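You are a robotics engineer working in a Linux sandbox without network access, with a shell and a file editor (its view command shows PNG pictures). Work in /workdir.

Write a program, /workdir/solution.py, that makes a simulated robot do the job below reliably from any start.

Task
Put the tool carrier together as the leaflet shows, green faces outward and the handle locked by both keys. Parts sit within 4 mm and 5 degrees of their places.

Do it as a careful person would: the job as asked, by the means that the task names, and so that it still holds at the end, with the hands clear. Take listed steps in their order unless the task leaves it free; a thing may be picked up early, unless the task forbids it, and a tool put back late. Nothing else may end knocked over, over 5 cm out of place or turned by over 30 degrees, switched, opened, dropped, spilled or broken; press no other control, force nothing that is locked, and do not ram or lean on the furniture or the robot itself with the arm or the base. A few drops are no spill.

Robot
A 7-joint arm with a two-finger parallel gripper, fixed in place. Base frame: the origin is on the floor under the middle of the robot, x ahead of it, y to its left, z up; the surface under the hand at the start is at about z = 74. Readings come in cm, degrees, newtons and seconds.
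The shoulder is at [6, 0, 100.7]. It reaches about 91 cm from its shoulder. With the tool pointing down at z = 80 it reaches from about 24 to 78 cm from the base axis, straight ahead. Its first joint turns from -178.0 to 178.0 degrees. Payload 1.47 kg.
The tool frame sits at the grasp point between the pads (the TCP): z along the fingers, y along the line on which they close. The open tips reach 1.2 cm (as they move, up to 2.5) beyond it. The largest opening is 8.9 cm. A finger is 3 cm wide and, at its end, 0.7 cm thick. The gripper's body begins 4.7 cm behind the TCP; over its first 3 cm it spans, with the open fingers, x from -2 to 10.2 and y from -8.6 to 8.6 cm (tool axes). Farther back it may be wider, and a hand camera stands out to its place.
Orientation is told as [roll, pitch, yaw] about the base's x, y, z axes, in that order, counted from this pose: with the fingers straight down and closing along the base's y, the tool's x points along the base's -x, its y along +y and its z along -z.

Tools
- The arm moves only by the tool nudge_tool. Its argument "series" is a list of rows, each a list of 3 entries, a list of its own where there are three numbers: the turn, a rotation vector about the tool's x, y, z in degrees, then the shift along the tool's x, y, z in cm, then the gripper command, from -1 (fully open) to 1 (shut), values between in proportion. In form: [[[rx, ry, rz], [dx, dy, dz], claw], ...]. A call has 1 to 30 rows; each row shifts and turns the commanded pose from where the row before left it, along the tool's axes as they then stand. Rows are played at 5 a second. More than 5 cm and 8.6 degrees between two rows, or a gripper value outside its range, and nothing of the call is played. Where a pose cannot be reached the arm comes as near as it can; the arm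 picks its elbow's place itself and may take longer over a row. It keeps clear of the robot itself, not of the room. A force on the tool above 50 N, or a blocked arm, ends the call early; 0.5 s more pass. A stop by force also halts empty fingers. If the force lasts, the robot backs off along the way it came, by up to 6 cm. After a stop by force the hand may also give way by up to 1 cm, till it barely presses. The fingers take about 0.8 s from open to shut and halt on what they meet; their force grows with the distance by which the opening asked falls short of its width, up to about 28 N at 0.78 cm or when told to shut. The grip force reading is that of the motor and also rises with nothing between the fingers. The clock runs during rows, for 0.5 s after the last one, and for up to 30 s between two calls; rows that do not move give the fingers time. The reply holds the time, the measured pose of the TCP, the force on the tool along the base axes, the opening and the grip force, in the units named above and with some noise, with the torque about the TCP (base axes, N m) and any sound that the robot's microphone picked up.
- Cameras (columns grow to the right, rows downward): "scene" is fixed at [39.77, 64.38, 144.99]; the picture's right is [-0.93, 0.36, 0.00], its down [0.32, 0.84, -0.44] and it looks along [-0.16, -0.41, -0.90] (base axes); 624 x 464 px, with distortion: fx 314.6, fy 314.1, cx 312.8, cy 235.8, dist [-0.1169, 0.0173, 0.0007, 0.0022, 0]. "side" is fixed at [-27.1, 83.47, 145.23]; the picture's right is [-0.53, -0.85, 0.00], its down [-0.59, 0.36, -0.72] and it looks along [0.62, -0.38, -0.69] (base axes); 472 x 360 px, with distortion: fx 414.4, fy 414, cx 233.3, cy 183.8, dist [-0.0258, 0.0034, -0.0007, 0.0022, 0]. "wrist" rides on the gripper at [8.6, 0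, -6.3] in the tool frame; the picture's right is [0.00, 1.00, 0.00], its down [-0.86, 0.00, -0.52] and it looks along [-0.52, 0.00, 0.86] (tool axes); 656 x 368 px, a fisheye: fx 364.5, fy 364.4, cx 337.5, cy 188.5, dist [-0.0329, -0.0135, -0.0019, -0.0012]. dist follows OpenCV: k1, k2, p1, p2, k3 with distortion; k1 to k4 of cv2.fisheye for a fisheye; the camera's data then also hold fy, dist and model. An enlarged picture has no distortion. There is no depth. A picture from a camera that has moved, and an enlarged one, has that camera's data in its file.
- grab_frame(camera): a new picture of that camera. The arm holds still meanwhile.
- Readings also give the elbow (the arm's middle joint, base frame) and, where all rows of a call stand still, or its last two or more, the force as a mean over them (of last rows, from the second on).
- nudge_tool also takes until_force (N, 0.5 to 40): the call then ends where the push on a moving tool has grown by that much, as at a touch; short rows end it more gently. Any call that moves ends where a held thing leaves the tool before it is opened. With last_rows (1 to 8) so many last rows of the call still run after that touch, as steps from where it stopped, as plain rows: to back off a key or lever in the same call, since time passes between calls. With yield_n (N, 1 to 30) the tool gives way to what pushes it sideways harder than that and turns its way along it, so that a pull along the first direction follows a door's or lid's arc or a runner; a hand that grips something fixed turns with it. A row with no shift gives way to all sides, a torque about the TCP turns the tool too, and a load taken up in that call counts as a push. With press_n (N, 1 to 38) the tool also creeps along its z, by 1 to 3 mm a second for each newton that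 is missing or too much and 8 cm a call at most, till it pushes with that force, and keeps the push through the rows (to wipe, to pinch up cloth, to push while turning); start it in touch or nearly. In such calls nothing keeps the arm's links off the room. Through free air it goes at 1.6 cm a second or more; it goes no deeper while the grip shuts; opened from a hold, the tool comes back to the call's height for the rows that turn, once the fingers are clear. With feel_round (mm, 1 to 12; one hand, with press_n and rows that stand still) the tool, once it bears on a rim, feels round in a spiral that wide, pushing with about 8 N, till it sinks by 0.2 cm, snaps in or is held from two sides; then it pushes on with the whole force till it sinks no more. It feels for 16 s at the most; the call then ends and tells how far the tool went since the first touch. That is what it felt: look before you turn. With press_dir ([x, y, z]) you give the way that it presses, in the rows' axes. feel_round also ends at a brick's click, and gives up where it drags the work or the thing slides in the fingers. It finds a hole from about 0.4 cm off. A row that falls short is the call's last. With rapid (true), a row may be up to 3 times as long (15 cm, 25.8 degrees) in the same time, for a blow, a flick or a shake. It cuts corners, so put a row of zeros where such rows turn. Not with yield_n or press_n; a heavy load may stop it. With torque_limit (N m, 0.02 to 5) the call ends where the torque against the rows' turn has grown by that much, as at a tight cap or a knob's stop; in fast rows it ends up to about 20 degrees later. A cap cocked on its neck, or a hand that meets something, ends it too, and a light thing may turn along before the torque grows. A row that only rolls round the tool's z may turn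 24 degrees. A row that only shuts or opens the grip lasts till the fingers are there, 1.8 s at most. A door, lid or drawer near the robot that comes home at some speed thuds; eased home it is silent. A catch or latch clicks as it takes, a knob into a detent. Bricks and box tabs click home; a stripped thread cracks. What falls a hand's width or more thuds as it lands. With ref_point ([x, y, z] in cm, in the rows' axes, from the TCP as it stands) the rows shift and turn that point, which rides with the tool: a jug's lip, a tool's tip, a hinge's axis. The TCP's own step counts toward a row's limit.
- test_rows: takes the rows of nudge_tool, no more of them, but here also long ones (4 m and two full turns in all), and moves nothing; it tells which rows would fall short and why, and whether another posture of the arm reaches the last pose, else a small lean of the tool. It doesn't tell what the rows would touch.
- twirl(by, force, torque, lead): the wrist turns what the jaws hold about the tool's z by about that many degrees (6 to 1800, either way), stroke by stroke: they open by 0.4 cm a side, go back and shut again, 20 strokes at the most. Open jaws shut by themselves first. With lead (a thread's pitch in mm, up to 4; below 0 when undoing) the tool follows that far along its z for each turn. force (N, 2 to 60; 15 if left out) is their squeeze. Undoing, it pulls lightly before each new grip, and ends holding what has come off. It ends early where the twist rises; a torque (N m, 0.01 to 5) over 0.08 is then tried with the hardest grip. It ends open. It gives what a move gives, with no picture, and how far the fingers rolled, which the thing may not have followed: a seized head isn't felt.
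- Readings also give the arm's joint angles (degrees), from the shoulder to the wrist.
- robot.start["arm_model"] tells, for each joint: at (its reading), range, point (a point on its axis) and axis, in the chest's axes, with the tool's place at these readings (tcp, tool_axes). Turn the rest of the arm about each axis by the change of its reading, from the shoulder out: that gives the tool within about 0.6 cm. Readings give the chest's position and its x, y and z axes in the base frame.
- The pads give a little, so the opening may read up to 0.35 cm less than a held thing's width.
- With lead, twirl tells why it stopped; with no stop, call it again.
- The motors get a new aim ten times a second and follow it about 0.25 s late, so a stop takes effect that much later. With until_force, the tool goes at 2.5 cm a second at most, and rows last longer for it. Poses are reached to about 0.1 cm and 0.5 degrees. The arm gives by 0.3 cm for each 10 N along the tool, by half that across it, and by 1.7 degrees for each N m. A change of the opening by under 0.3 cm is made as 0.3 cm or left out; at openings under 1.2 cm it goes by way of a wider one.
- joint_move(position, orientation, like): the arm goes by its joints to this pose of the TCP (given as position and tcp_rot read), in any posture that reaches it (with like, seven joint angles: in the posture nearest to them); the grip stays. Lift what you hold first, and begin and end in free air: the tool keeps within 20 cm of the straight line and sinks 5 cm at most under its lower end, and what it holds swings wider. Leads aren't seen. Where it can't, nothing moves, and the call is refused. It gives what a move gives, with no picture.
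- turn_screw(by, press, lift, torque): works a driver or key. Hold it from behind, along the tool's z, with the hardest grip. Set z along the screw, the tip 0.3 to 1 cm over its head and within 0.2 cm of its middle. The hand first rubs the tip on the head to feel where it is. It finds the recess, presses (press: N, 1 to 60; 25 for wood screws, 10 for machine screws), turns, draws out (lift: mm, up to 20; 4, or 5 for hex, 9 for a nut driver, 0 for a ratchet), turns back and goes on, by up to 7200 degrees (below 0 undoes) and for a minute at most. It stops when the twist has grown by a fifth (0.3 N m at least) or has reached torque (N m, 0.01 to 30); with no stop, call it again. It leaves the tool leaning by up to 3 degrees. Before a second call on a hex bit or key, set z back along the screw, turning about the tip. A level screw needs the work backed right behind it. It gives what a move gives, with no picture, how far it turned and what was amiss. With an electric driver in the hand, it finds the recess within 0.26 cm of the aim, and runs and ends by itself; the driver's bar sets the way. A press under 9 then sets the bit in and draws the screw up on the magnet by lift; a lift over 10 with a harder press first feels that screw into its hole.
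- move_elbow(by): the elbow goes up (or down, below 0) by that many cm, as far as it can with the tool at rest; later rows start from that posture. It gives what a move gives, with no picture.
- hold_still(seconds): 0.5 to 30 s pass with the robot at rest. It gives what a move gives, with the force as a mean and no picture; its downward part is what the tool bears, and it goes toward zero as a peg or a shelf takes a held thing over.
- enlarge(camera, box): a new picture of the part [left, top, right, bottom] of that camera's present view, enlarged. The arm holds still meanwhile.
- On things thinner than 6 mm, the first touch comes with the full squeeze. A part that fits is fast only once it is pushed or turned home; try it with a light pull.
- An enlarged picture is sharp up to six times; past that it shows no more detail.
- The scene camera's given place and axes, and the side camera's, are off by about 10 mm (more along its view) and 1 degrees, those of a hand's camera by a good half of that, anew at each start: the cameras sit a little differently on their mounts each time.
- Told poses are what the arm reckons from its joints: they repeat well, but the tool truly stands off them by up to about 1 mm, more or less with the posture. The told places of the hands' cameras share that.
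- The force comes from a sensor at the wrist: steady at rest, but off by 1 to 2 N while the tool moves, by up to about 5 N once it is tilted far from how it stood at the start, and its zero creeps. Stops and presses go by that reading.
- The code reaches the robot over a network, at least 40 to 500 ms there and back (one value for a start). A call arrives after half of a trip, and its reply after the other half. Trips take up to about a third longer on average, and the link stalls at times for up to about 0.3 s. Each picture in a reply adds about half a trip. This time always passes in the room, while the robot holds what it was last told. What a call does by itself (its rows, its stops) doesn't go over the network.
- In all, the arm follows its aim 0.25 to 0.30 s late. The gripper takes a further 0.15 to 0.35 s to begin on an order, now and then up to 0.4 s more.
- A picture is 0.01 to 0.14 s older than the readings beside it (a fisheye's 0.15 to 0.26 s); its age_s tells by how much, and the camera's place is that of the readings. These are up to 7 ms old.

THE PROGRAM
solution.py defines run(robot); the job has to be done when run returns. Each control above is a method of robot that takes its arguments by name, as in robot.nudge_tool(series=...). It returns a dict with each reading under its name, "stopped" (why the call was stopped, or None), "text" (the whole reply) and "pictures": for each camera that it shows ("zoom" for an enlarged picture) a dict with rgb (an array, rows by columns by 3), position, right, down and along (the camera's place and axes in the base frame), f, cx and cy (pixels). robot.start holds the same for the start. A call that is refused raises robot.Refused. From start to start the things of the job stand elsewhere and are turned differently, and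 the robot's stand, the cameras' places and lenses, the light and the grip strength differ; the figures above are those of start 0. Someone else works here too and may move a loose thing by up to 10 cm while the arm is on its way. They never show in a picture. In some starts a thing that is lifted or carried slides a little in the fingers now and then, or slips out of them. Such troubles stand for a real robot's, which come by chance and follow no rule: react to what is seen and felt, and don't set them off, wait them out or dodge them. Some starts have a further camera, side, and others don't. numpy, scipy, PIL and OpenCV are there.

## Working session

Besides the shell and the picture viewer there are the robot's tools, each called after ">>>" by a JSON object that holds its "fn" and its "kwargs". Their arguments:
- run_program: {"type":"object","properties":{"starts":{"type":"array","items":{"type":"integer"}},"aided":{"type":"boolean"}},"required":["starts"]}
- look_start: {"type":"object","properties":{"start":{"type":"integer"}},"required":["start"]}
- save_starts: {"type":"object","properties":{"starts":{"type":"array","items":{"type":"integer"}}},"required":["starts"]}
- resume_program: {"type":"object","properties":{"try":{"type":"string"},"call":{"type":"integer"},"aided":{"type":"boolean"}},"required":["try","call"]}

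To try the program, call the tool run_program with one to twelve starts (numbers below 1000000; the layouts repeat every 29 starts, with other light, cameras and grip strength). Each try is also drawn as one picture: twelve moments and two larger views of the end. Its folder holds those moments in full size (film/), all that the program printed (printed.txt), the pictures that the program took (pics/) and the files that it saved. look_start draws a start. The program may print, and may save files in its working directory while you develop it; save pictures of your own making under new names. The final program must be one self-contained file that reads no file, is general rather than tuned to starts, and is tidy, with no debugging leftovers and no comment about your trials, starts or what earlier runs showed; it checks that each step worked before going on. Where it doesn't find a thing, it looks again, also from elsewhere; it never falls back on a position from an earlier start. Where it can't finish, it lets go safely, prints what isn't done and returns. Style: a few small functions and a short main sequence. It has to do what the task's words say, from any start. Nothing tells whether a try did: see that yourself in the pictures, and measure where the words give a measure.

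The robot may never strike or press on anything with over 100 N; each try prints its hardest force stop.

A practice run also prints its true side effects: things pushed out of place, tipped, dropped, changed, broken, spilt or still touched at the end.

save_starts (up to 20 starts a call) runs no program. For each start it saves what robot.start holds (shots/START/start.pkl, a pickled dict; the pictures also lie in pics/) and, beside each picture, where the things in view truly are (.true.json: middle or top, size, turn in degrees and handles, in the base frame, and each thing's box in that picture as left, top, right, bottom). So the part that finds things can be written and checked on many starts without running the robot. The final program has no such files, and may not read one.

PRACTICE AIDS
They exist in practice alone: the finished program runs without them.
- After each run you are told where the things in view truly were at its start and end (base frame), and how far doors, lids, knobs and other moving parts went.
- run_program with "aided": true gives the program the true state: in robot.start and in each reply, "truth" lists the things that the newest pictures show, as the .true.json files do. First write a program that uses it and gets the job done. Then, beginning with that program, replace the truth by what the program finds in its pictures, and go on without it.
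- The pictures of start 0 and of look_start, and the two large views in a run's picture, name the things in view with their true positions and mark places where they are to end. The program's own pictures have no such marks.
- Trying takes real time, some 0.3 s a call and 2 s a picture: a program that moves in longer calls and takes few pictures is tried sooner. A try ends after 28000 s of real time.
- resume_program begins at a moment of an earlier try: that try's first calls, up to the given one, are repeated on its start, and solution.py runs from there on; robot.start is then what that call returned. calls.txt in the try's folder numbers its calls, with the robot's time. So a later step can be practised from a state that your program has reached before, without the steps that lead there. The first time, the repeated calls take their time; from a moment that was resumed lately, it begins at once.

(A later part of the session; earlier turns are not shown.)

```bash
cd /workdir; cat src/50_plan.py
```

```text
# ---------------------------------------------------------------- planning

ROOM = 0.3

# The leaflet's steps: the part, and its place in the carrier's frame.
STEPS = ([("end", shift(9.3 * s) @ turn(z=90 * s)) for s in (-1, 1)]
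         + [("slat", shift(0, y, 1.2)) for y in (0, -3.0, 3.0)]
         + [("side", shift(0, -5.235)), ("side", shift(0, 5.235) @ REVERSED)]
         + [("divider", shift(x, 0, 2.6) @ turn(z=90)) for x in (-3.4, 3.4)]
         + [("bit holder", shift(0, 0, 5.2)), ("handle bar", shift(0, 0, 11.7))]
         + [("key", shift(x, 0, 10.65) @ turn(z=90)) for x in (-10.46, 10.46)])

# Per shape: its thickness, the height of the finger tips on it, and the offsets and pitches to choose from.
GRIPS = {END: (1.4, 11.0, [0], [0, 10, 20, 30, 40, -10, -20]),
         SLAT: (3.0, 0.3, [-4.65], [-11]),
         SIDE: (1.2, 3.15, [0, 1, -1, 5.5, -5.5], [0, 10, 20, 30, -10]),
         DIVIDER: (0.8, 1.65, [-2.0, -2.4, 2.0, 2.4], [25, 30, 35, -25, -30]),
         HOLDER: (2.4, 0.25, [-0.8, -0.5, -1.2], [10, 5, 15, 20]),
         BAR: (1.8, 0.25, [-2.7], [40, 45, 30, 20, 10, 0]),
         KEY: (0.8, 4.5, [0], [0, 8, -8])}
# For a part that lies anyhow: the axis to grip across, the axis to choose a spot along, and these spots.
HOLDS = {END: [(1, 0, [0])], KEY: [(0, 2, [4.4]), (1, 2, [4.4]), (2, 0, [0])],
         **{shape: [(1, 0, spots), (2, 0, spots)] for shape, spots in (
             (SLAT, [0, 3, -3, 5, -5]), (SIDE, [0, 2, -2, 5, -5]), (DIVIDER, [2.9, -2.9]), (HOLDER, [0, 1.2, -1.2]),
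             (BAR, [0, 3, -3, 6, -6]))}}
# How much higher a standing part may be gripped where something lies next to it.
RAISED = {SIDE: [0, 1.4], DIVIDER: [0, 0.9]}
PRONG = 0.93
# How far the bar is from its place when it sets out, and when it balances in the first end.
SLIDE, BALANCE = 23.6, 9.3

# A way to take a part: the tool's pose in the part's frame, how the fingers come down, and how the place is turned.
Grip = namedtuple("Grip", "cost pose thickness opening lean flip")


def standing_grips(shape, tips):
    """Rows of a cost, a tool pose in the part's frame and the thickness between the fingers."""
    width, low, offsets, pitches = GRIPS[shape]
    for rise, offset, pitch, flip in product(RAISED.get(shape, [0]), offsets, pitches, (SAME, REVERSED)):
        height = (tips or low + rise) + 1.55 * abs(np.sin(np.radians(pitch)))
        yield (3 * rise + 0.02 * abs(offset - offsets[0]) + (0.03 if shape is BAR else 0.004) * abs(pitch - pitches[0]),
               shift(z=height) @ flip @ DOWN @ shift(offset) @ turn(y=pitch) @ shift(z=-tip_depth(width)), width)


def prong_grips():
    """A flat end is too wide for the jaws; it is taken by a prong, with one finger in the notch beside that."""
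    for x, face, pitch, flip in product((-6.335, 6.335), (SAME, REVERSED), (20, 12), (SAME, REVERSED)):
        corner = face @ shift(x, -0.1, 6.6) @ turn(x=-90) @ turn(z=-90) @ turn(y=pitch)
        yield 0, corner @ shift(-1.55) @ flip @ DOWN @ shift(z=-tip_depth(PRONG)), PRONG


@lru_cache(None)
def any_grips(shape):
    """The same for a part that lies anyhow."""
    rows = list(prong_grips()) if shape is END else []
    for (across, long, spots), sign in product(HOLDS[shape], (1, -1)):
        frame, (x, y) = np.eye(4), np.eye(3)[[long, across]]
        frame[:3, :3] = np.c_[x, sign * y, np.cross(x, sign * y)]
        points = apply(inv(frame), shape.edges[:, 0])
        pitches = (0, 15, -15, 30, -30, 38, -38, 45, -45, 52, -52)
        for spot, rise, pitch, flip in product(spots, (0, 0.25, 0.5), pitches, (SAME, REVERSED)):
            heights, corner = points[abs(points[:, 0] - spot) < 3, 2], 1.55 * np.sin(np.radians(pitch))
            low = heights.min() + rise + (GRIPS[shape][1] if frame[2, 2] else 0.17)
            if heights.max() - low > (0.6 if pitch else 0.35):
                tips = shift(spot - corner, 0, low + abs(corner)) @ turn(y=pitch) @ flip @ DOWN
                along, _, depth = apply(inv(tips), points).T
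                between = points[(abs(along) < 1.55) & (depth < 0), 1]
                width = np.ptp(between)
                rows.append((0.15 * abs(abs(spot) - spots[0]) + 3 * rise,
                             frame @ shift(y=between.min() + width / 2) @ tips @ shift(z=-tip_depth(width)), width))
    return rows


def lean_of(pose, grip):
    return np.degrees(np.arccos(np.clip(-pose[2, :3] @ grip[:3, 2], -1, 1)))


def lands(shape, grip, place):
    """Whether a part held like this can be put down as at place: with the fingers beside it and the hand above it."""
    return lean_of(place, grip) < (80 if shape is END else 55) and abs(place[2, :3] @ grip[:3, 1]) < 0.2


def grips(shape, pose, place, tips=None):
    """The grips by which a part can go from lying as at pose to lying as at place."""
    if upright(pose) and upright(place):
        return list(standing_grips(shape, tips))
    rows = []
    for cost, grip, width in any_grips(shape):
        leans, askew = np.array([lean_of(pose, grip), lean_of(place, grip)]), abs(pose[2, :3] @ grip[:3, 1])
        if leans[0] < 55 and askew < 0.65 and lands(shape, grip, place):
            rows.append((cost + 0.4 * ((leans / 45) ** 2).sum() + 2 * askew, grip, width))
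    return rows


def by_tail(grip):
    """The bar's second grip: farther back, where it stays outside of the end, and deeper."""
    return shift(9.2 * np.sign(grip[0, 3]), 0, -0.35 - 1.55 * abs(grip[2, 0])) @ grip


def clearance(solid, pose, points):
    points = apply(inv(pose), points)
    return solid.distances(points[(abs(points - solid.middle) < solid.size / 2 + 2).all(1)]).min(initial=2.0)


def hand_room(tool, width, points):
    """How far the hand and the wrist stay from the points, and the camera from the table."""
    wrist = norm(points - wrist_joint(tool), axis=1).min(initial=11.0) - 6
    camera = (tool @ CAMERA)[2, 3] - TABLE - 3
    return min(wrist, camera, clearance(gripper(round(width, 1)), tool, points))


def strain(tool, width, points, wanted):
    """0 for a tool pose with all the room it wants; 10 or more for one that will not do."""
    spare, (roll, sideways, outward) = spare_reach(tool), polar(tool)[3:]
    if spare < 0.4 or abs(roll) > 166 or np.hypot(sideways, outward) > 60 and abs(outward) > 35:
        return 20.0
    room, lowest = hand_room(tool, width, points), apply(tool, gripper(round(width, 1)).corners)[:, 2].min()
    awkward = 0.3 * ramp(spare, 4, 0) + 0.6 * ramp(outward, -25, -45)
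    return 10.0 * (room < 0.08 or lowest < TABLE + 0.08) + max(0, 1 - room / wanted) + awkward


def leaned(tool, angle):
    return shift(z=0.03 * abs(angle)) @ tool @ shift(z=1) @ turn(x=angle) @ shift(z=-1)


def backed_off(tool, part, distance):
    """The tool pose this far from a part: along the height of an upright one, else along the fingers."""
    return shift(*distance * part.pose[:3, 2]) @ tool if upright(part.pose) else tool @ shift(z=-distance)


def lookouts(part, tool, opening):
    """The two poses from which the hand looks at a part on its way down to it."""
    depth = 3.5
    if upright(part.pose):
        depth = part.cloud()[:, 2].max() - (tool @ shift(z=tip_depth(opening)))[2, 3] + 1.55 * abs(tool[2, 0])
    return within_reach(backed_off(tool, part, depth + 5)), backed_off(tool, part, depth + 0.5)


def way_in_cost(part, tool, opening, points):
    """From 0 to 10: how close to things the hand passes on its slanting way to or from a part that is not upright."""
    if upright(part.pose):
        return 0
    far, near = lookouts(part, tool, opening)
    poses = line(near, far, 2.3) + line(far, within_reach(shift(z=12) @ far), 2.4)
    points = clouds([part], points)
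    points = points[points[:, 2] > far[2, 3] - 8]
    return 10 * ramp(min(hand_room(pose, opening, points) for pose in poses), 0.7, 0.1)


def ways_to_take(part, place, points, tips=None):
    """The grips for a move, each with the cost of getting it, the cheapest first."""
    ways = []
    for cost, grip, width in grips(part.shape, part.pose, place, tips):
        leans = (0, 4, -4, 8, -8) if spare_reach(part.pose @ grip) < 1 or part.shape is END else (0,)
        openings = [min(width + extra, FULL_OPEN) for extra in ((0.57,) if width == PRONG else (2.0, 0.9))]
        taking, opening, lean = min((strain(leaned(part.pose @ grip, lean), opening, points, 2.0) + 0.05 * abs(lean)
                                     + 0.1 * (openings[0] - opening), opening, lean) for opening in openings for lean in leans)
        if taking < 10:
            taking += way_in_cost(part, leaned(part.pose @ grip, lean), opening, points)
        cost += 3 * sum(np.dot(gap(part.pose @ grip, tool), [1, 0.05]) < 1.2 for tool in part.failed_grips)
        ways.append(Grip(cost + taking, grip, width, opening, lean, SAME))
    return sorted(ways, key=lambda way: way.cost)


def best_grip(part, place, points, ways=None):
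    """The grip that suits both ends of a move best."""
    best = Grip(np.inf, *[None] * 5)
    for way in ways_to_take(part, place, points) if ways is None else ways:
        tools = [way.pose]
        if part.shape is BAR and place[2, 3] > TABLE + 5 and upright(place):
            tools = [shift(SLIDE * np.sign(way.pose[0, 3])) @ way.pose, by_tail(way.pose)]
        for flip in (SAME, REVERSED) if upright(place) and part.shape not in LOPSIDED else (SAME,):
            if way.cost < best.cost:
                cost = way.cost + sum(strain(place @ flip @ tool, way.thickness + 0.5, points, 0.7) for tool in tools)
                best = min(best, way._replace(cost=cost, flip=flip), key=lambda option: option.cost)
    return best


def within_reach(tool):
    """The pose, drawn towards the shoulder as far as the arm needs it."""
    inward = shift(*0.5 * unit((SHOULDER - tool[:3, 3]) * [1, 1, 0]))
    while spare_reach(tool) < 0.4 and polar(tool)[1] > 45:
        tool = inward @ tool
    return tool


def route(start, goal, width, points, held=None):
    """Legs that go up, round and down, as low as is safe."""
    options = []
    for rise in range(0, 30, 3):
        height = max(start[2, 3], goal[2, 3]) + rise
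        a, b = (within_reach(shift(z=height - T[2, 3]) @ T) for T in (start, goal))
        legs = [line(start, a), sweep(a, b), line(b, goal)]
        room = min(hand_room(tool, width, points) for tool in legs[1])
        if held:
            hanging = inv(start) @ shift(z=-2) @ held.pose
            room = min([room] + [clearance(held.shape, tool @ hanging, points) for tool in legs[1]])
        options.append((min(room, 1.5) - 0.01 * rise, legs))
        if room > 1.5:
            break
    return max(options, key=lambda option: option[0])[1]


def distance_map(points):
    """How far each cell of the table lies from the nearest point."""
    cells = np.rint((points[:, :2] - GRID[0, 0]) / CELL).astype(int)
    free = np.ones(GRID.shape[:2], bool)
    free[tuple(cells[((cells >= 0) & (cells < free.shape)).all(1)].T)] = False
    return ndimage.distance_transform_edt(free) * CELL


def table_spots(length, width):
    """Poses all over the table in front of the arm, and the cells that a rectangle covers at each."""
    poses = np.array([around(bearing, radius, TABLE) @ turn(z=yaw) for radius in np.arange(32, 64, 1.5)
                      for bearing in np.arange(-50, 95, 85 / radius) for yaw in range(0, 180, 10)])
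    area = np.array(list(product(np.linspace(-0.5, 0.5, 13) * length, np.linspace(-0.5, 0.5, 8) * width, [0], [1])))
    cells = np.rint(((poses[:, :2] @ area.T).transpose(0, 2, 1) - GRID[0, 0]) / CELL).astype(np.int16)
    return poses, (cells[..., 0], cells[..., 1])


def spread_out(poses, cost, count):
    """The numbers of the cheapest poses that are not much alike."""
    cost, chosen = cost.copy(), []
    for _ in range(count):
        k = cost.argmin()
        chosen.append(k)
        turned = np.degrees(np.arccos(np.clip(abs(poses[:, :2, 0] @ poses[k, :2, 0]), 0, 1)))
        cost[norm(poses[:, :2, 3] - poses[k, :2, 3], axis=1) + turned / 5 < 5.5] = np.inf
    return chosen


def clouds(parts, *more):
    return np.vstack([part.cloud() for part in parts] + list(more))


def end_order(site, parts, clutter):
    """The cost of the best way to stand the ends up at the site, which end goes first, and the site turned to suit."""
    options = []
    for ends, flip in product(permutations([p for p in parts if p.shape is END]), (SAME, REVERSED)):
        rest = [p for p in parts if p.shape is not END]
        first, second = (end.at(site @ flip @ place) for end, (_, place) in zip(ends, STEPS))
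        cost = 10 * (clearance(END, first.pose, ends[1].cloud()) < 1)
        cost += best_grip(ends[0], first.pose, clouds(rest + [ends[1]], clutter)).cost
        cost += best_grip(ends[1], second.pose, clouds(rest + [first], clutter)).cost
        options.append((cost, ends[0], site @ flip))
    return min(options, key=lambda option: option[0])


def later_cost(site, parts, clutter):
    """How awkward the remaining parts are to fetch once the ends stand at the site."""
    ends = [Part("end", END, site @ place) for _, place in STEPS[:2]]
    cost = 0
    for part in parts:
        places = [place for name, place in STEPS if name == part.name]
        if places and part.shape is not END and upright(part.pose):
            others = [p for p in parts if p is not part and p.shape is not END and ORDER[p.name] >= ORDER[part.name]]
            cost += min(best_grip(part, site @ place, clouds(ends + others, clutter)).cost for place in places[:1])
    return cost


ORDER = {name: k for k, (name, _) in enumerate(STEPS + [("stand", None)])}


def in_the_way(site, parts):
    """The parts that lie where the carrier is to stand; upright ends are the carrier's own beginning."""
    return [p for p in parts if p.shape is not STAND and not (p.shape is END and upright(p.pose))
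            and (abs(apply(inv(site), p.cloud())[:, :2]) < [12.2, 7.6]).all(1).any()]


def choose_site(parts, clutter, bare):
    """Where to build: on bare table, with room round it and for the bar, and few parts to clear away."""
    poses, cells = table_spots(22.8, 13.6)
    fixed = distance_map(clouds([p for p in parts if p.shape not in (END, SLAT, HOLDER)]))[cells].min(1)
    edge = bare[cells].min(1)
    cost = 100.0 * (np.minimum(fixed, edge) < 1.2) + 2 * ramp(fixed, 6, 1) + 1.5 * ramp(edge, 5, 1)
    for part in parts:
        if part.shape in (SLAT, HOLDER):
            apart = distance_map(part.cloud())[cells].min(1)
            cost += np.where(apart < 1.2, 2.0, ramp(apart, 4, 1))
    outward = poses[:, :2, 3] - SHOULDER[:2]
    cost += 0.03 * abs(norm(outward, axis=1) - 48) + 4 * ramp(abs((unit(outward) * poses[:, :2, 0]).sum(1)), 0.4, 1)
    options = []
    for k in spread_out(poses, cost, 8):
        if not options or cost[k] + 5 < min(option[0] for option in options):
            left = [p for p in parts if p not in in_the_way(poses[k], parts)]
            options.append((cost[k] + later_cost(poses[k], left, clutter), poses[k], left))
            note("site", cost[k], options[-1][0], poses[k][:2, 3], heading(poses[k][:, 0]), len(parts) - len(left))
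    ranked = [(total, *end_order(site, left, clutter)) for total, site, left in sorted(options, key=lambda o: o[0])[:3]]
    note("ends", [(round(r[0], 1), round(r[1], 1)) for r in ranked])
    return min(ranked, key=lambda r: r[0] + r[1])[2:]


def next_rests(part):
    """Rows of a cost and a way to put a part down: upright, else on end, from where it can be stood up, else flat."""
    flat = [(7, T) for T in LYING[2:]]
    if part.shape is KEY:
        return flat + [(9, ON_END[0]), (9, ON_END[1])]
    if upright(part.pose) or part.shape is END:
        return [(0, SAME)] + flat * (not upright(part.pose))
    level = abs(part.pose[2, :3]).max() > 0.999
    return [(0, SAME)] + [(3, T) for T in ON_END if level] + flat + [(7, LYING[1])]


def choose_parking(part, site, others, clutter, bare, held=None):
    """A row of cost, place and grip: a free spot at which the hand can put a part down and take it again for its next move."""
    carrier = apply(site, np.array(list(product(range(-12, 13), range(-7, 8), range(0, 16, 3))), float))
    free, points = np.minimum(distance_map(clouds(others, carrier)), bare - 1), clouds(others, clutter, carrier)
    best = np.inf, None, None
    for extra, rotation in next_rests(part):
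        rest = resting(part.shape, rotation)
        ways = [held._replace(cost=0)] if held else ways_to_take(part, rest, clouds(others, clutter))
        ways = [way for way in ways if way.cost < 10 and lands(part.shape, way.pose, rest)]
        if not ways or extra + ways[0].cost > best[0]:
            continue
        size = np.ptp(apply(rest, part.shape.corners), axis=0)
        poses, cells = table_spots(*size[:2])
        cost = extra + 10 * ramp(free[cells].min(1), 5 + size[2] / 3, 0) + 0.04 * norm(poses[:, :3, 3] - part.middle(), axis=1)
        onward = SAME if upright(rest) or upward(rest)[0] or part.shape in (KEY, END) else ON_END[0]
        for k, flip in product(spread_out(poses, cost, 30 if part.shape is END else 12), (SAME, REVERSED)[:2 - (upright(rest) and part.shape not in LOPSIDED)]):
            place = poses[k] @ flip @ rest
            grip = best_grip(part, place, points, ways)
            if grip.cost < 10 and cost[k] + grip.cost < best[0]:
                later = way_in_cost(part.at(place), place @ grip.pose, grip.opening, points)
                later += ways_to_take(part.at(place), onward, points)[0].cost
                best = min(best, (cost[k] + grip.cost + later, place @ grip.flip, grip), key=lambda row: row[0])
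    note("parking", part.name, best[0])
    return best


def lying_on(part, parts):
    """The parts that rest on this one."""
    def depth(other, rise):
        raised = shift(z=rise) @ part.pose
        return min(clearance(part.shape, raised, other.cloud()), clearance(other.shape, other.pose, part.at(raised).cloud()))

    return [p for p in parts if p is not part and depth(p, 0.6) < min(depth(p, 0) - 0.2, -0.15)]


def blocking(part, movable, fixed):
    """The movable parts that keep the hand from the best grip that the fixed points allow."""
    ways = [way for _, rest in next_rests(part) for way in ways_to_take(part, rest, fixed) if way.cost < 10]
    options = [[p for p in movable if p is not part and hand_room(part.pose @ way.pose, way.opening, p.cloud()) < 0.1]
               for way in sorted(ways, key=lambda way: way.cost)[:20]]
    return min(options, key=len, default=[])


def push_paths(part):
    """Rows of a cost, the pose of the shut fingers behind a part, and the way that they push it."""
    for angle, yaw, lean in product(range(0, 360, 15), range(0, 360, 90), (0, 30)):
        frame = shift(*part.middle()[:2], TABLE) @ turn(z=angle)
        depth, width = (0.75, 1.55) if yaw % 180 else (1.55, 0.75)
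        ahead = apply(inv(frame), part.cloud())
        ahead = ahead[abs(ahead[:, 1]) < width]
        rear = ahead[:, 0].min()
        top = ahead[ahead[:, 0] < rear + 0.8, 2].max()
        outward = turn(z=heading(part.middle() - SHOULDER))
        tool = outward @ turn(y=-lean) @ inv(outward) @ turn(z=angle + yaw) @ DOWN @ shift(z=-tip_depth(0))
        sink = apply(tool, gripper(0).pieces[0])[:, 2].min()
        for height in {0.2, max(0.2, top - 0.55)} if top > 0.6 else ():
            yield lean / 15 + 0.2 * height, shift(*apply(frame, np.array([rear - depth - 1.0, 0, height - sink]))) @ tool, frame[:3, 0]


def choose_push(part, movable, fixed, bare):
    """The pose from which the shut fingers push a part, and the shift that takes it from its neighbours and into reach."""
    points, cloud = clouds(movable, fixed), part.cloud()
    free = np.minimum(distance_map(points), 4) - 4 * ramp(abs(norm(GRID - SHOULDER[:2], axis=2) - 50), 12, 40)
    options = []

    def runs_into(things, move):
        return clearance(part.shape, shift(*move) @ part.pose, things) < min(0, clearance(part.shape, part.pose, things)) - 0.25

    for cost, tool, way in push_paths(part):
        worst = strain(tool, 0, np.vstack([points, cloud]), 1.0)
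        for length in range(1, 10):
            worst = max(worst, strain(shift(*(length + 1) * way) @ tool, 0, points, 1.0), 3.0 * runs_into(points, length * way))
            if worst >= 10 or runs_into(fixed, length * way):
                break
            cells = voxels(cloud + length * way)[:2]
            gain = free[cells].mean() + min(bare[cells].min(), 2)
            options.append((cost + worst + 0.1 * length - 3 * gain, tool, (length + 1) * way))
    return min(options, key=lambda option: option[0], default=[None] * 3)[1:]
```

```bash
cd /workdir; cat src/60_work.py
```

```text
# ---------------------------------------------------------------- handling

TOUR = ([(bearing, 69, 0, 31) for bearing in range(90, -60, -20)] + [(b, 46, -90, 14) for b in (-35, 0, 35, 70)]
        + [(b, 50, 90, 14) for b in (75, 45, 15, -15)])
PADS = np.array([0, 0, 1.5])
AS_TAKEN = np.array([0.08, 0.05, 0.03, 0.1, 0.25, 0.1])
IN_SLOT = np.array([0.1, 0.1, 0.03, 1.0, 0.3, 0.5])
PLAY = {END: [0.3, 0.3, 0.01, 0.2, 0.02, 2], SLAT: [0.2, 0.2, 0.01, 0.05, 0.02, 1], SIDE: [0.2, 0.2, 0.02, 0.4, 0.05, 1],
        DIVIDER: [0.1, 0.1, 0.02, 0.4, 0.1, 1], HOLDER: [0.1, 0.2, 0.02, 0.2, 0.1, 1], BAR: [0.3, 0.1, 0.05, 0.4, 0.1, 0.5],
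        KEY: [0.1, 0.1, 0.05, 1, 1, 2]}
AS_ONE = np.array([0.3, 0.3, 0.02, 0.03, 0.03, 0.6])


class Bench:
    """The arm, and what is known of the things on the table."""

    def __init__(self, robot):
        self.arm = Arm(robot)
        self.mount = np.eye(4)
        self.parts, self.built, self.lost = [], [], []
        self.clutter, self.bare, self.site = np.zeros((0, 3)), None, shift(z=TABLE)
        self.backdrop = Backdrop((), np.zeros(GRID.shape[:2], bool))
        self.held = self.grip = self.as_taken = self.in_hand = self.taken_from = None

    def loose(self, name=None):
        return [p for p in self.parts if p not in self.built and name in (None, p.name)]

    def movable(self):
        return [p for p in self.loose() if p.shape is not STAND]

    def fixed(self):
        return clouds([p for p in self.parts if p not in self.movable()], self.clutter)

    def others(self, part):
        return [p for p in self.parts if p is not part]

    def points(self, without=None):
        return clouds([p for p in self.parts + self.lost if p not in (self.held, without)], self.clutter)

    def lose(self, part, why):
        """The trouble of a part that has to be sought anew."""
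        if part not in self.built:
            self.parts.remove(part)
            self.lost.append(part)
        return Trouble(f"the {part.name} {why}")

    def moved(self, stopped=None):
        """Lets the held part follow the hand; a slip or a stop is a trouble."""
        part = self.held
        if part and self.arm.opening < 0.8 * self.grip.thickness - 0.45:
            self.held, part.pose = None, self.arm.pose @ self.in_hand
            part.pose[2, 3] += TABLE - part.cloud()[:, 2].min()
            raise self.lose(part, "slipped out of the fingers")
        if part:
            part.pose = self.arm.pose @ self.in_hand
        if stopped:
            raise Trouble(stopped)

    def rise(self):
        """Takes the hand high above everything."""
        self.moved(self.arm.go(within_reach(shift(z=max(0, 110 - self.arm.pose[2, 3])) @ self.arm.pose)))

    def travel(self, goal, width=None):
        """Goes up, round and down, the last bit by feel. Where the arm gets stuck or twisted, it is straightened first."""
        for most in (90 if self.held else 55, 180, 180):
            up, across, down = route(self.arm.pose, goal, self.arm.opening, self.points(), self.held)
            fast = up + up[-1:] * 2 + across + across[-1:] * 2 + [pose for pose in down if pose[2, 3] > TABLE + 20]
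            self.moved(self.arm.play(fast, width, rest=2))
            if gap(fast[-1], goal)[0] > 0.01 and gap(self.arm.pose, fast[-1])[0] < 2:
                self.moved(self.arm.go(goal, until_force=10))
            if np.dot(gap(self.arm.pose, goal), [1, 0.2]) < 2 and self.arm.drift() < most:
                return
            note("  unwind", self.arm.reply["joint angles"], gap(self.arm.pose, goal))
            self.rise()
            self.arm.straighten()
            self.moved()
        raise Trouble("the arm did not get there")

    def view(self, width=380):
        view = View(self.arm.picture(width), self.arm.opening, self.mount)
        keep_view(self, view)  # dev
        return view

    def view_of(self, spot, roll, pitch, height):
        self.travel(within_reach(aimed(spot, roll, pitch, height)))
        if self.arm.drift() > 30:
            self.arm.straighten()
        return self.view(460)


def check_carrier(bench, views):
    """Drops from the built parts those that are no longer in their place, and all that came after them."""
    if bench.built:
        near = facing_views(bench.built[0], views)
        refit(bench.built, carrier_frame(bench), AS_ONE, [2.4, 2.4, 0, 0, 0, 8], near, bench.parts)
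        settle([([p], p.pose, PLAY[p.shape]) for p in bench.built], near, bench.parts)
        note("carrier", [round(edge_share(p, near, bench.parts), 2) for p in bench.built])
        for step, part in enumerate(bench.built):
            if (part.shape is not SLAT or len(bench.built) < 7) and edge_share(part, near, bench.parts) < 0.4:
                del bench.built[step:]


def close_views(bench, attempt):
    """Views from all round of the spots where parts were lost."""
    spots = []
    for part in reversed(bench.lost):
        if part.shape in missing(bench.parts) and all(norm(part.middle() - spot) > 14 for spot in spots):
            spots.append(np.r_[part.middle()[:2], TABLE + 1])
    return tuple(bench.view_of(spot, roll + 13 * attempt % 30, pitch, 30) for spot in spots[:2]
                 for roll, pitch in ((-130, 10), (-70, 15), (-15, 30), (-15, -5), (40, 15), (100, 10)))


def seek(bench, views, new, attempt):
    """After a trouble: checks the parts that newly seem to stand on the table, and looks closely for those still missing."""
    for part in new:
        bench.parts.remove(part)
        if not in_backdrop(part, views, bench.backdrop):
            bench.parts.append(turned_right(part, views, bench.parts, bench.backdrop))
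    close = close_views(bench, attempt)
    keep_close(bench, close)  # dev
    find_fallen(views + close, bench.parts, bench.lost, bench.backdrop)


def take_stock(bench, attempt):
    """Tours the table with the wrist camera and finds the kit; each attempt has other viewpoints."""
    bench.rise()
    bench.arm.jaws(FULL_OPEN)
    views = tuple(bench.view_of(around(bearing - 7 * attempt % 11, radius, TABLE)[:3, 3], roll, pitch, 47)
                  for bearing, radius, roll, pitch in TOUR)
    keep_tour(bench, views)  # dev
    bench.mount, spots = mount_from_spots(views)
    for view in views:
        view.set_mount(bench.mount)
    check_carrier(bench, views)
    for part in [p for p in bench.loose() if not confirmed(p, views, bench.parts, 0.4 if p.in_stand() else 0.6)]:
        bench.lose(part, "is gone")
    known = list(bench.parts)
    find_standing(views, bench.parts)
    if attempt:
        seek(bench, views, [p for p in bench.parts if p not in known], attempt)
    for part in (p for p in bench.parts if p not in known):
        part.failed_grips = [tool for p in bench.lost if p.shape is part.shape for tool in p.failed_grips]
    bench.lost = [p for p in bench.lost if p.shape in missing(bench.parts)]
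    bench.mount = mount_from_edges(views, bench.parts, bench.mount)
    bench.clutter, bench.bare = surroundings(views, bench.parts, spots)
    bench.backdrop = Backdrop(bench.backdrop.views or views * (not missing(bench.parts)), bench.backdrop.bare | (bench.bare > 0))
    note_stock(bench)  # dev
    for step, (name, _) in enumerate(STEPS):
        if len(bench.built) == step > 0:
            bench.built += [p for p in bench.loose(name) if seated(bench, step, p)][:1]
    if bench.built:
        inspect(bench)
    elif attempt == 0 and missing(bench.parts):
        raise Trouble("not all parts were found")


def check_there(bench, part, views):
    note("  there", part.name, edge_share(part, views, bench.parts))
    snapshot(bench, "sight")
    if edge_share(part, views, bench.parts) < 0.45:
        raise bench.lose(part, "is not where it was")


def sight(bench, part):
    """Measures a part from where the hand is."""
    views = [bench.view()]
    before = part.pose  # dev
    if part.in_stand():
        stand = [p for p in bench.loose() if p.shape is STAND or p.in_stand()]
        settle([(stand, part.pose, AS_ONE), ([part], part.pose, IN_SLOT)], views, bench.parts)
    else:
        settle([([part], shift(*part.middle()), ON_TABLE)], views, bench.parts)
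    note("  sight", part.name, untwist(inv(before) @ part.pose))
    check_there(bench, part, views)


def grasp(bench, part, grip):
    """Closes the fingers, which turn and centre the part between them."""
    arm = bench.arm
    arm.jaws(0)
    note("  grip", arm.opening, grip.thickness, arm.force)
    if abs(arm.opening - grip.thickness + 0.1) > 0.28 + 0.07 * grip.thickness:
        arm.jaws(grip.opening)
        part.failed_grips.append(arm.pose)
        raise bench.lose(part, "is not in the fingers")
    off = untwist(inv(arm.pose) @ part.pose @ grip.pose) * [1, 0, 1, 0, 1, 0]
    bench.held, bench.grip, bench.taken_from = part, grip, part.pose
    bench.in_hand = bench.as_taken = twist(off) @ inv(grip.pose)


def take(bench, part, grip):
    """Comes down on a part, looking at it twice on the way, and grips it."""
    arm, tool = bench.arm, leaned(part.pose @ grip.pose, grip.lean)
    bench.travel(lookouts(part, tool, grip.opening)[0], grip.opening)
    sight(bench, part)
    tool = leaned(part.pose @ grip.pose, grip.lean)
    bench.moved(arm.go(lookouts(part, tool, grip.opening)[1], 1.5, until_force=10))
    check_there(bench, part, [bench.view()])
    if arm.go(tool, 0.5, until_force=6) and gap(arm.pose, tool)[0] > 0.3:
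        part.failed_grips.append(tool)
        raise bench.lose(part, "is in the way of the fingers")
    grasp(bench, part, grip)


def pick(bench, part, grip):
    """Takes a part and lifts it clear."""
    note("pick", part.name, grip.cost, grip.pose[:3, 3], part.pose[2, :3], grip.opening, grip.lean, polar(part.pose @ grip.pose))
    take(bench, part, grip)
    way = part.pose[:3, 2] if upright(part.pose) else np.array([0, 0, 1])
    bench.moved(bench.arm.go(within_reach(shift(*2.5 * way) @ bench.arm.pose), 0.7))


def measure(bench, margin=15):
    """Measures how the held part sits in the fingers, and where the carrier stands as seen from here.

    A slat or the bar shows too few edges to follow a slide in the fingers. Gives how well the view bears the part out.
    """
    part, views = bench.held, [bench.view()]
    part.pose = bench.arm.pose @ bench.as_taken
    before, ref = bench.as_taken, bench.built[0].pose if bench.built else np.eye(4)  # dev
    pads = shift(*apply(bench.arm.pose, PADS)) @ turn(z=heading(bench.arm.pose[:, 1]) - 90)
    slack = AS_TAKEN * [1, 1, 1, 1, 1 if upright(bench.taken_from) else 8, 1]
    if part.shape in (SLAT, BAR):
        settle([([part], pads, slack)], views, bench.parts)
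    else:
        slide = 1.5 if part.shape in LOPSIDED else 0.6
        refit([part], pads, slack, [0.5 * (part.shape is not KEY), 0, slide, 0, 8, 0], views, bench.parts, 0.2 - slide, margin)
    if bench.built:
        refit(bench.built, carrier_frame(bench), AS_ONE, [3.0 if part.shape is BAR else 0.8, 0.8, 0, 0, 0, 2.5], views, bench.parts)
    bench.in_hand = inv(bench.arm.pose) @ part.pose
    note("  measure", likeness(part, views, bench.parts), untwist(inv(pads) @ part.pose @ inv(bench.arm.pose @ before) @ pads), "carrier", untwist(inv(bench.site) @ bench.built[0].pose @ inv(ref) @ bench.site) if bench.built else "")
    snapshot(bench, "measure")
    return likeness(part, views, bench.parts)


def bring(bench, pose, step=3.5, **guard):
    """Moves the held part to a pose."""
    bench.moved(bench.arm.go(pose @ inv(bench.in_hand), step, **guard))


def wriggle(bench, pose, sway):
    """Sways the held part from side to side while easing it down."""
    moves = [pose[:3, :3] @ [sway * np.sin(6 * np.pi * t), sway * np.sin(4 * np.pi * t), -0.35 * t]
             for t in np.arange(1, 25) / 24]
    bench.arm.play([shift(*move) @ bench.arm.pose for move in moves], until_force=9)
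    bench.moved()
    note("  wriggle", untwist(inv(pose) @ bench.held.pose), bench.arm.force)


def lower(bench, pose, step=0.15, sways=(0.12, 0.22)):
    """Lowers the held part to a pose, wriggling it where it catches; gives the height by which it falls short."""
    for sway in (*sways, None):
        bench.arm.go(pose @ inv(bench.in_hand), step, until_force=3)
        bench.moved()
        short = bench.held.pose[2, 3] - pose[2, 3]
        note("  lower", untwist(inv(pose) @ bench.held.pose), bench.arm.force)
        if short < 0.3 or sway is None:
            return short
        wriggle(bench, pose, sway)


def let_go(bench, rise):
    arm, part = bench.arm, bench.held
    if upward(part.pose)[0]:
        # A part that stands on end topples at the least jerk.
        for width in arm.opening + np.array([-0.17, 0.17, 0.55]):
            arm.jaws(width)
    arm.jaws(min(bench.grip.opening, bench.grip.thickness + (0.6 if upright(bench.taken_from) else 1.2)))
    bench.held = None
    bench.moved(arm.go(backed_off(arm.pose, part, 2), 0.7, rest=0))
    bench.moved(arm.go(within_reach(backed_off(arm.pose, part, rise)), 1.5))


def set_down(bench, place):
    """Puts the held part down on the table, or in the stand."""
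    slot = 1.5 * bench.held.at(place).in_stand()
    bench.travel(shift(z=4.5) @ place @ inv(bench.in_hand))
    measure(bench)
    bring(bench, shift(z=1.5 + slot) @ place, 0.5, until_force=8)
    bring(bench, shift(z=0.8 + slot) @ place)
    if lower(bench, shift(z=-0.1) @ place, sways=(0.12, 0.22) if slot else ()) > 1.2:
        raise Trouble(f"the {bench.held.name} did not come down")
    bench.held.pose = place
    let_go(bench, 3 if upright(place) else 8.5)


def withdraw(bench):
    """Draws the held part out of the carrier, or the empty hand away. A bar that is half in is left balanced."""
    arm, part = bench.arm, bench.held
    if part and part.shape is BAR and upright(bench.taken_from) and abs(part.pose[2, 3] - seat(bench, len(bench.built))[2, 3]) < 1:
        back = np.sign(bench.grip.pose[0, 3]) * part.pose[:3, 0]
        short = (part.middle() - carrier_frame(bench)[:3, 3]) @ back
        half_in = abs(bench.grip.pose[0, 3]) > BALANCE
        if short < SLIDE + 1:
            bench.moved(arm.go(shift(*((BALANCE if half_in else SLIDE + 1) - short) * back) @ arm.pose, 0.5))
        if half_in:
            let_go(bench, 1)
    bench.moved(arm.go(within_reach(shift(z=4.5) @ arm.pose), 0.5))


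def parking(bench, part, held=None):
    """A place for a part and the grip to take it there; None for both if the hand has no room."""
    return choose_parking(part, carrier_frame(bench), bench.others(bench.held or part), bench.clutter, bench.bare, held)[1:]


def spare_place(bench):
    """Where the held part can wait: a key in the stand, anything else on the table."""
    part = bench.held.at(bench.taken_from)
    if part.shape is KEY and upright(part.pose):
        holes = [p.pose @ flip for p in stand_contents(bench.parts) if p.shape is KEY for flip in (SAME, REVERSED)]
        return min(holes, key=lambda hole: gap(hole, part.pose) @ np.array([1, 0.02]))
    place = parking(bench, part, bench.grip)[0]
< truncated lines 313-398 >
...and seated(bench, len(bench.built) - 1, part)


def inspect(bench):
    """Checks the latest part; if that seems amiss, it looks again from elsewhere."""
    latest, expected = bench.built[-1], inv(bench.built[0].pose) @ bench.built[-1].pose
    views = survey(bench)
    if not sits_right(bench, views):
        latest.pose = bench.built[0].pose @ expected
        if not sits_right(bench, views + survey(bench, ((-75, 20), (0, 15), (75, 20)))):
            bench.built.pop()
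            raise Trouble(f"the {latest.name} does not sit in its place")


# ---------------------------------------------------------------- the steps

def spanning(a, b, height):
    """The level frame midway between two points whose x axis runs from the first to the second."""
    return shift(*(a + b)[:2] / 2, height) @ turn(z=heading(b - a))


def carrier_frame(bench):
    if len(bench.built) < 2:
        return bench.built[0].pose @ inv(STEPS[0][1]) if bench.built else bench.site
    first, second = bench.built[:2]
    return spanning(first.point(), second.point(), first.pose[2, 3])


def seat(bench, step):
    """Where a step's part belongs, going by the parts that are to hold it."""
    (name, place), built = STEPS[step], bench.built
    x, y, z = place[:3, 3]
    height = carrier_frame(bench)[2, 3] + z if built else TABLE
    if name == "side":
        return spanning(built[0].point(-y, 0, 3.2), built[1].point(y, 0, 3.2), height) @ (SAME if y < 0 else REVERSED)
    if name == "divider":
        return spanning(built[5].point(x, 0, 6.4), built[6].point(-x, 0, 6.4), height)
    if name == "bit holder":
        return spanning(built[7].point(z=3.5), built[8].point(z=3.5), height)
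    if name == "handle bar":
        return spanning(built[0].point(z=12.8), built[1].point(z=12.8), height)
    if name == "key":
        bar, end = built[10], built[int(x > 0)]
        slot = bar.point(x * np.sign(bar.pose[:3, 0] @ carrier_frame(bench)[:3, 0]), 0, 2.2)
        return shift(*(slot + end.point(0, -1.16, 13.9))[:2] / 2, height) @ turn(z=heading(bar.pose[:, 0]) + 90)
    return carrier_frame(bench) @ place


def seated(bench, step, part):
    """Whether a part is down in a step's seat, the right way round; ends and slats may still need a shift sideways."""
    off = inv(seat(bench, step)) @ part.pose
    facing = off[0, 0] if part.shape in LOPSIDED else abs(off[0, 0])
    tilt = np.degrees(np.arccos(min(1, off[2, 2])))
    near = abs(off[2, 3]) < 0.25 and norm(off[:2, 3]) < (1.0 if part.shape in (END, SLAT) else 0.35)
    return near and tilt < 4.5 and facing > 0.98


def clear_site(bench, name):
    """Moves aside the parts that lie where the carrier is to stand, but for one of this name."""
    for _ in range(10):
        parts = in_the_way(carrier_frame(bench), bench.loose())
        wanted = [p for p in parts if p.name == name][:1]
        if len(parts) == len(wanted):
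            return
        tidy(bench, next(p for p in parts if p not in wanted))


def stand_end(bench, step):
    """Stands an end at the site, the second one a little wide to let the slats in."""
    ends = bench.loose("end")
    for end in ends * 4:
        if not upright(end.pose):
            tidy(bench, end)
    if step == 0:
        first, bench.site = choose_site(bench.parts, bench.clutter, bench.bare)
        ends = [first]
    clear_site(bench, "end")
    place = seat(bench, step) @ shift(y=-ROOM * step)
    part = fetch(bench, ends, place)
    set_down(bench, place)
    bench.built.append(part)


def push_slat(bench, side):
    """Pushes an outer slat in, with the shut fingers, where it leaves a side no room."""
    arm = bench.arm
    for limit in (4.56, 4.64):
        frame = carrier_frame(bench)
        edge = np.max(side * apply(inv(frame), clouds(bench.built[2:5]))[:, 1])
        note("push_slat", edge)
        if edge < limit:
            return
        inward = shift(*-1.62 * side * frame[:3, 1])
        options = [frame @ shift(0, 6.6 * side, 2.1 + tip_depth(0)) @ flip @ DOWN @ shift(x)
                   for flip in (SAME, REVERSED) for x in (0, -1, -2, -3)]
        tool = min(options, key=lambda T: strain(T, 0, bench.points(), 1.0) + strain(inward @ T, 0, clouds(bench.built[:2]), 1.0))
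        bench.travel(shift(z=8) @ tool, 0)
        bench.moved(arm.go(tool, 0.5, until_force=5))
        arm.go(inward @ tool, 0.15, until_force=5)
        bench.moved(arm.play(line(arm.pose, tool, 0.7) + line(tool, shift(z=8) @ tool)))
        survey(bench)


def true_end(bench, room, tolerance):
    """Shifts the second end until it stands square with the first and at the right distance."""
    arm, (first, second) = bench.arm, bench.built[:2]
    for _ in range(4):
        place = first.pose @ inv(STEPS[0][1]) @ STEPS[1][1] @ shift(y=-room)
        off = untwist(inv(place) @ second.pose)
        note("true_end", off)
        if abs(off[0]) < 1.5 * tolerance and abs(off[1]) + 0.08 * abs(off[5]) < tolerance:
            return
        grip = best_grip(second, place, bench.points(second))
        bench.travel(shift(z=5) @ second.pose @ grip.pose, grip.opening)
        bench.moved(arm.go(shift(z=1) @ second.pose @ grip.pose, 1.5))
        bench.moved(arm.go(second.pose @ grip.pose, 0.5))
        grasp(bench, second, grip)
        bench.held = None
        arm.go(shift(z=0.15) @ place @ inv(bench.in_hand), 0.1)
        arm.go(shift(z=-0.05) @ place @ inv(bench.in_hand), 0.15, until_force=3)
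        on_ledges = [inv(carrier_frame(bench)) @ slat.pose for slat in bench.built[2:]]
        bench.held, second.pose = second, place
        let_go(bench, 3)
        for slat, pose in zip(bench.built[2:], on_ledges):
            slat.pose = carrier_frame(bench) @ shift(-pose[0, 3]) @ pose
        survey(bench)
    raise Trouble("the ends do not stand square")


# Per part, above its seat: the heights of two looks, the last just clear of its guides, and the height where they have it.
STAGES = {SLAT: (16.0, 2.2, 1.3), SIDE: (9.0, 3.5, 2.1), DIVIDER: (6.0, 4.15, 3.0), HOLDER: (3.0, 1.4, 0.5), KEY: (6.5, 3.4, 2.6)}


def insert(bench, step, flip, aside, above, margin):
    """Brings the held part down towards its seat, looking twice on the way; tells whether its guides have it."""
    high, low, guided = STAGES[bench.held.shape]
    past_end = shift(*0.3 * (bench.held.shape is KEY) * unit(STEPS[step][1][0, 3] * carrier_frame(bench)[:3, 0]))
    bench.travel(shift(z=high) @ aside @ seat(bench, step) @ flip @ inv(bench.in_hand))
    measure(bench, margin)
    place = past_end @ aside @ seat(bench, step) @ flip
    bring(bench, shift(z=high - 0.5) @ place)
    if lower(bench, shift(z=low + 0.8) @ place, 0.5, sways=()) > 0.8:
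        return False
    measure(bench, margin)
    place = aside @ seat(bench, step) @ flip
    bring(bench, shift(z=low + 0.4) @ place)
    bring(bench, shift(z=low) @ place)
    sways = () if bench.held.shape is SLAT else (0.12, 0.22, 0.35)
    return lower(bench, shift(z=above or -0.06) @ place, 0.15 if low > 2 else 0.08, sways) < guided


def press_home(bench, part):
    """Presses on the top of a part that was let go above its seat, and feels how high it still is."""
    arm = bench.arm
    tool = part.pose @ ways_to_take(part, part.pose, bench.points(part), part.shape.size[2])[0].pose
    bench.travel(shift(z=4.5) @ tool, 0)
    arm.go(shift(z=-0.5) @ tool, 0.3, until_force=12)
    note("  pressed", part.name, (arm.pose - tool)[2, 3], arm.force)
    part.pose = shift(z=max(0, (arm.pose - tool)[2, 3])) @ part.pose
    bench.moved(arm.go(shift(z=4.5) @ tool, 1.0))


def drop_in(bench, step):
    """Lowers a slat, side, divider, bit holder or key into its seat; an outer slat comes down wide and is moved in."""
    name, place = STEPS[step]
    outward = np.sign(place[1, 3]) * (name == "slat") * carrier_frame(bench)[:3, 1]
    tips, above = (0.75, 0.8) if outward.any() else (None, 0.0)
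    part = fetch(bench, bench.loose(name), shift(z=above) @ seat(bench, step), tips)
    flip = bench.grip.flip
    for margin in (15, 2):
        if insert(bench, step, flip, shift(*0.45 * outward), above, margin):
            break
        withdraw(bench)
    else:
        raise Trouble(f"the {name} did not go in")
    if outward.any():
        bring(bench, shift(z=bench.held.pose[2, 3] - seat(bench, step)[2, 3]) @ seat(bench, step) @ flip, 0.1)
    short = part.pose[2, 3] - seat(bench, step)[2, 3]
    part.pose = seat(bench, step) @ flip
    bench.built.append(part)
    let_go(bench, 3)
    if short > 0.09 and name != "slat":
        press_home(bench, part)


# Offsets of the bar's tip, sideways and upwards, that are tried in turn where it catches.
TIP_OFFSETS = ((0, 0), (0, 0.15), (0, -0.15), (0, 0.3), (0, -0.3))
# How far the bar is from its place when it enters the first hole, and the second.
MOUTHS = 22.0, 3.4


def slide_bar(bench, back, length, aside, gently):
    """Shifts the held bar aside and slides it on by this length; tells whether something holds it back."""
    arm, before = bench.arm, bench.arm.force
    aim = shift(*aside - back * (aside @ back + 0.12 * np.sign(length))) @ arm.aim
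    goal = shift(*-back * (length + (aim - arm.pose)[:3, 3] @ back)) @ aim
    stopped = arm.play([aim] + line(aim, goal, 0.1 if gently else 0.3), rest=3, until_force=2.2 if gently else 5)
    bench.moved()
    note("  slide", length, aside, "force", (arm.force - before) @ back, arm.force - before, bench.arm.reply["torque"], bool(stopped))
    return bool(stopped) or (arm.force - before) @ back > 1.2


def wobble_bar(bench, back, length):
    """Eases the held bar on by this length while its tip wanders round in the mouth of a hole."""
    pivot = shift(*bench.held.middle() + 6 * back) @ turn(z=heading(back))
    moves = [twist([-length * t, 0, 0, 0, 0.9 * np.sin(6 * np.pi * t), 0.9 * np.sin(8 * np.pi * t)]) for t in np.arange(1, 28) / 27]
    stopped = bench.arm.play([pivot @ move @ inv(pivot) @ bench.arm.pose for move in moves], rest=3, until_force=7)
    bench.moved()
    note("  wobble", length, bench.arm.force, bool(stopped))


def line_up(bench, home, short, offset, push):
    """Points the held bar along its way, about the first hole once it is in that; gives the shift that is left over."""
    bar, tail, (y, z) = bench.held, np.sign(bench.grip.pose[0, 3]), offset
    if short > MOUTHS[0] - 0.45:
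        spot = np.array([-12 * tail, 0, 1.1])
        goal = apply(home, spot + [tail * short, y, z])
    else:
        spot = np.array([tail * (BALANCE - short), 0, 1.1])
        goal = bar.point(*spot) + np.clip(0.04 * push, -0.2, 0.2)
        home = home @ turn(0, 6 * z * tail, -6 * y * tail)
    if short > MOUTHS[1] and max(norm(goal - bar.point(*spot)) / 0.15, gap(home, bar.pose)[1] / 0.45) > 1:
        bring(bench, shift(*goal - apply(home, spot)) @ home, 0.4, rest=3)
    return np.clip(goal - bar.point(*spot), -0.15, 0.15)


def feed_bar(bench, mouth, stops):
    """Slides the held bar from stop to stop; where it catches at the mouth of a hole, it is drawn back and tried aside."""
    arm, bar, tail = bench.arm, bench.held, np.sign(bench.grip.pose[0, 3])
    caught, catches, free = False, 0, arm.force
    for _ in range(24):
        if measure(bench) < 0.5 and caught and mouth == MOUTHS[0]:
            raise Trouble("the handle bar has slid in the fingers")
        home = seat(bench, len(bench.built))
        home = home @ (SAME if home[:3, 0] @ bar.pose[:3, 0] > 0 else REVERSED)
        back, short = tail * home[:3, 0], tail * (inv(home) @ bar.pose)[0, 3]
        if abs(short - stops[-1]) < 0.12:
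            bar.pose = home @ shift(tail * short, 0, -0.04)
            return
        if caught and -0.45 < short - mouth < 1.25:
            catches += 1
            if catches == 2 * len(TIP_OFFSETS):
                break
            if catches % 2:
                wobble_bar(bench, back, short - mouth + 1)
                continue
            slide_bar(bench, back, short - mouth - 1.3, np.zeros(3), False)
            short = mouth + 1.3
        stop = next((stop for stop in stops if stop < short - 0.3), stops[-1])
        note("  bar", short, stop, caught, catches, arm.force - free)
        aside = line_up(bench, home, short, TIP_OFFSETS[catches // 2], arm.force - free)
        free = arm.force if short > MOUTHS[0] else free
        caught = slide_bar(bench, back, tail * (inv(home) @ bar.pose)[0, 3] - stop, aside, short > mouth > stop)
    raise Trouble("the handle bar catches in a hole")


def tail_grip(bench, bar):
    """The best grip on the end of the bar that sticks out of the carrier."""
    out = (bar.middle() - carrier_frame(bench)[:3, 3]) @ bar.pose[:3, 0]
    options = [Grip(cost + sum(strain(bar.pose @ shift(x) @ by_tail(grip), 3.8, bench.points(bar), 0.7) for x in (0, -out)),
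                    by_tail(grip), width, 3.8, 0, SAME) for cost, grip, width in standing_grips(BAR, None) if grip[0, 3] * out > 0]
    return min(options, key=lambda option: option.cost)


def thread_bar(bench, step):
    """Feeds the bar into the first end until it balances there, then takes it by its tail and feeds it home."""
    bar = bench.loose("handle bar")[0]
    if abs(bar.middle()[2] - seat(bench, step)[2, 3] - 1.1) > 0.8 or not upright(bar.pose):
        fetch(bench, [bar], seat(bench, step))
        start = seat(bench, step) @ bench.grip.flip @ shift(np.sign(bench.grip.pose[0, 3]) * SLIDE)
        bench.travel(start @ inv(bench.in_hand))
        feed_bar(bench, MOUTHS[0], (21.3, 15.0, BALANCE))
        let_go(bench, 2)
    take(bench, bar, tail_grip(bench, bar))
    feed_bar(bench, MOUTHS[1], (4.7, 2.7, 1.3, 0.0))
    bench.built.append(bar)
    let_go(bench, 3)


def do_step(bench, step):
    """Does one step of the leaflet and checks it."""
    name = STEPS[step][0]
    if len(bench.loose(name)) < 1 + (step == 0):
        raise Trouble(f"the {name} was not found")
    if step > 1:
        clear_site(bench, name)
    if step == 2:
        true_end(bench, ROOM, 0.2)
    if step == 5:
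        true_end(bench, 0.0, 0.13)
    if name == "side":
        push_slat(bench, np.sign(STEPS[step][1][1, 3]))
    {"end": stand_end, "handle bar": thread_bar}.get(name, drop_in)(bench, step)
    inspect(bench)


PATIENCE = 20


def assemble(bench):
    """Goes through the leaflet; whatever goes wrong, it frees the hand, takes stock anew and carries on."""
    for attempt in range(PATIENCE):
        try:
            take_stock(bench, attempt)
            while len(bench.built) < len(STEPS):
                save(bench)  # dev
                do_step(bench, len(bench.built))
            return
        except Exception as trouble:
            print(f"Step {len(bench.built) + 1}: {trouble}.")
            troubled(bench, trouble)  # dev
            free_hand(bench)


def run(robot):
    bench = Bench(robot)
    assemble(bench)
    left = [name for name, _ in STEPS[len(bench.built):]]
    print("Not done: " + ", ".join(left) if left else "The tool carrier is together and its handle is locked.")
```

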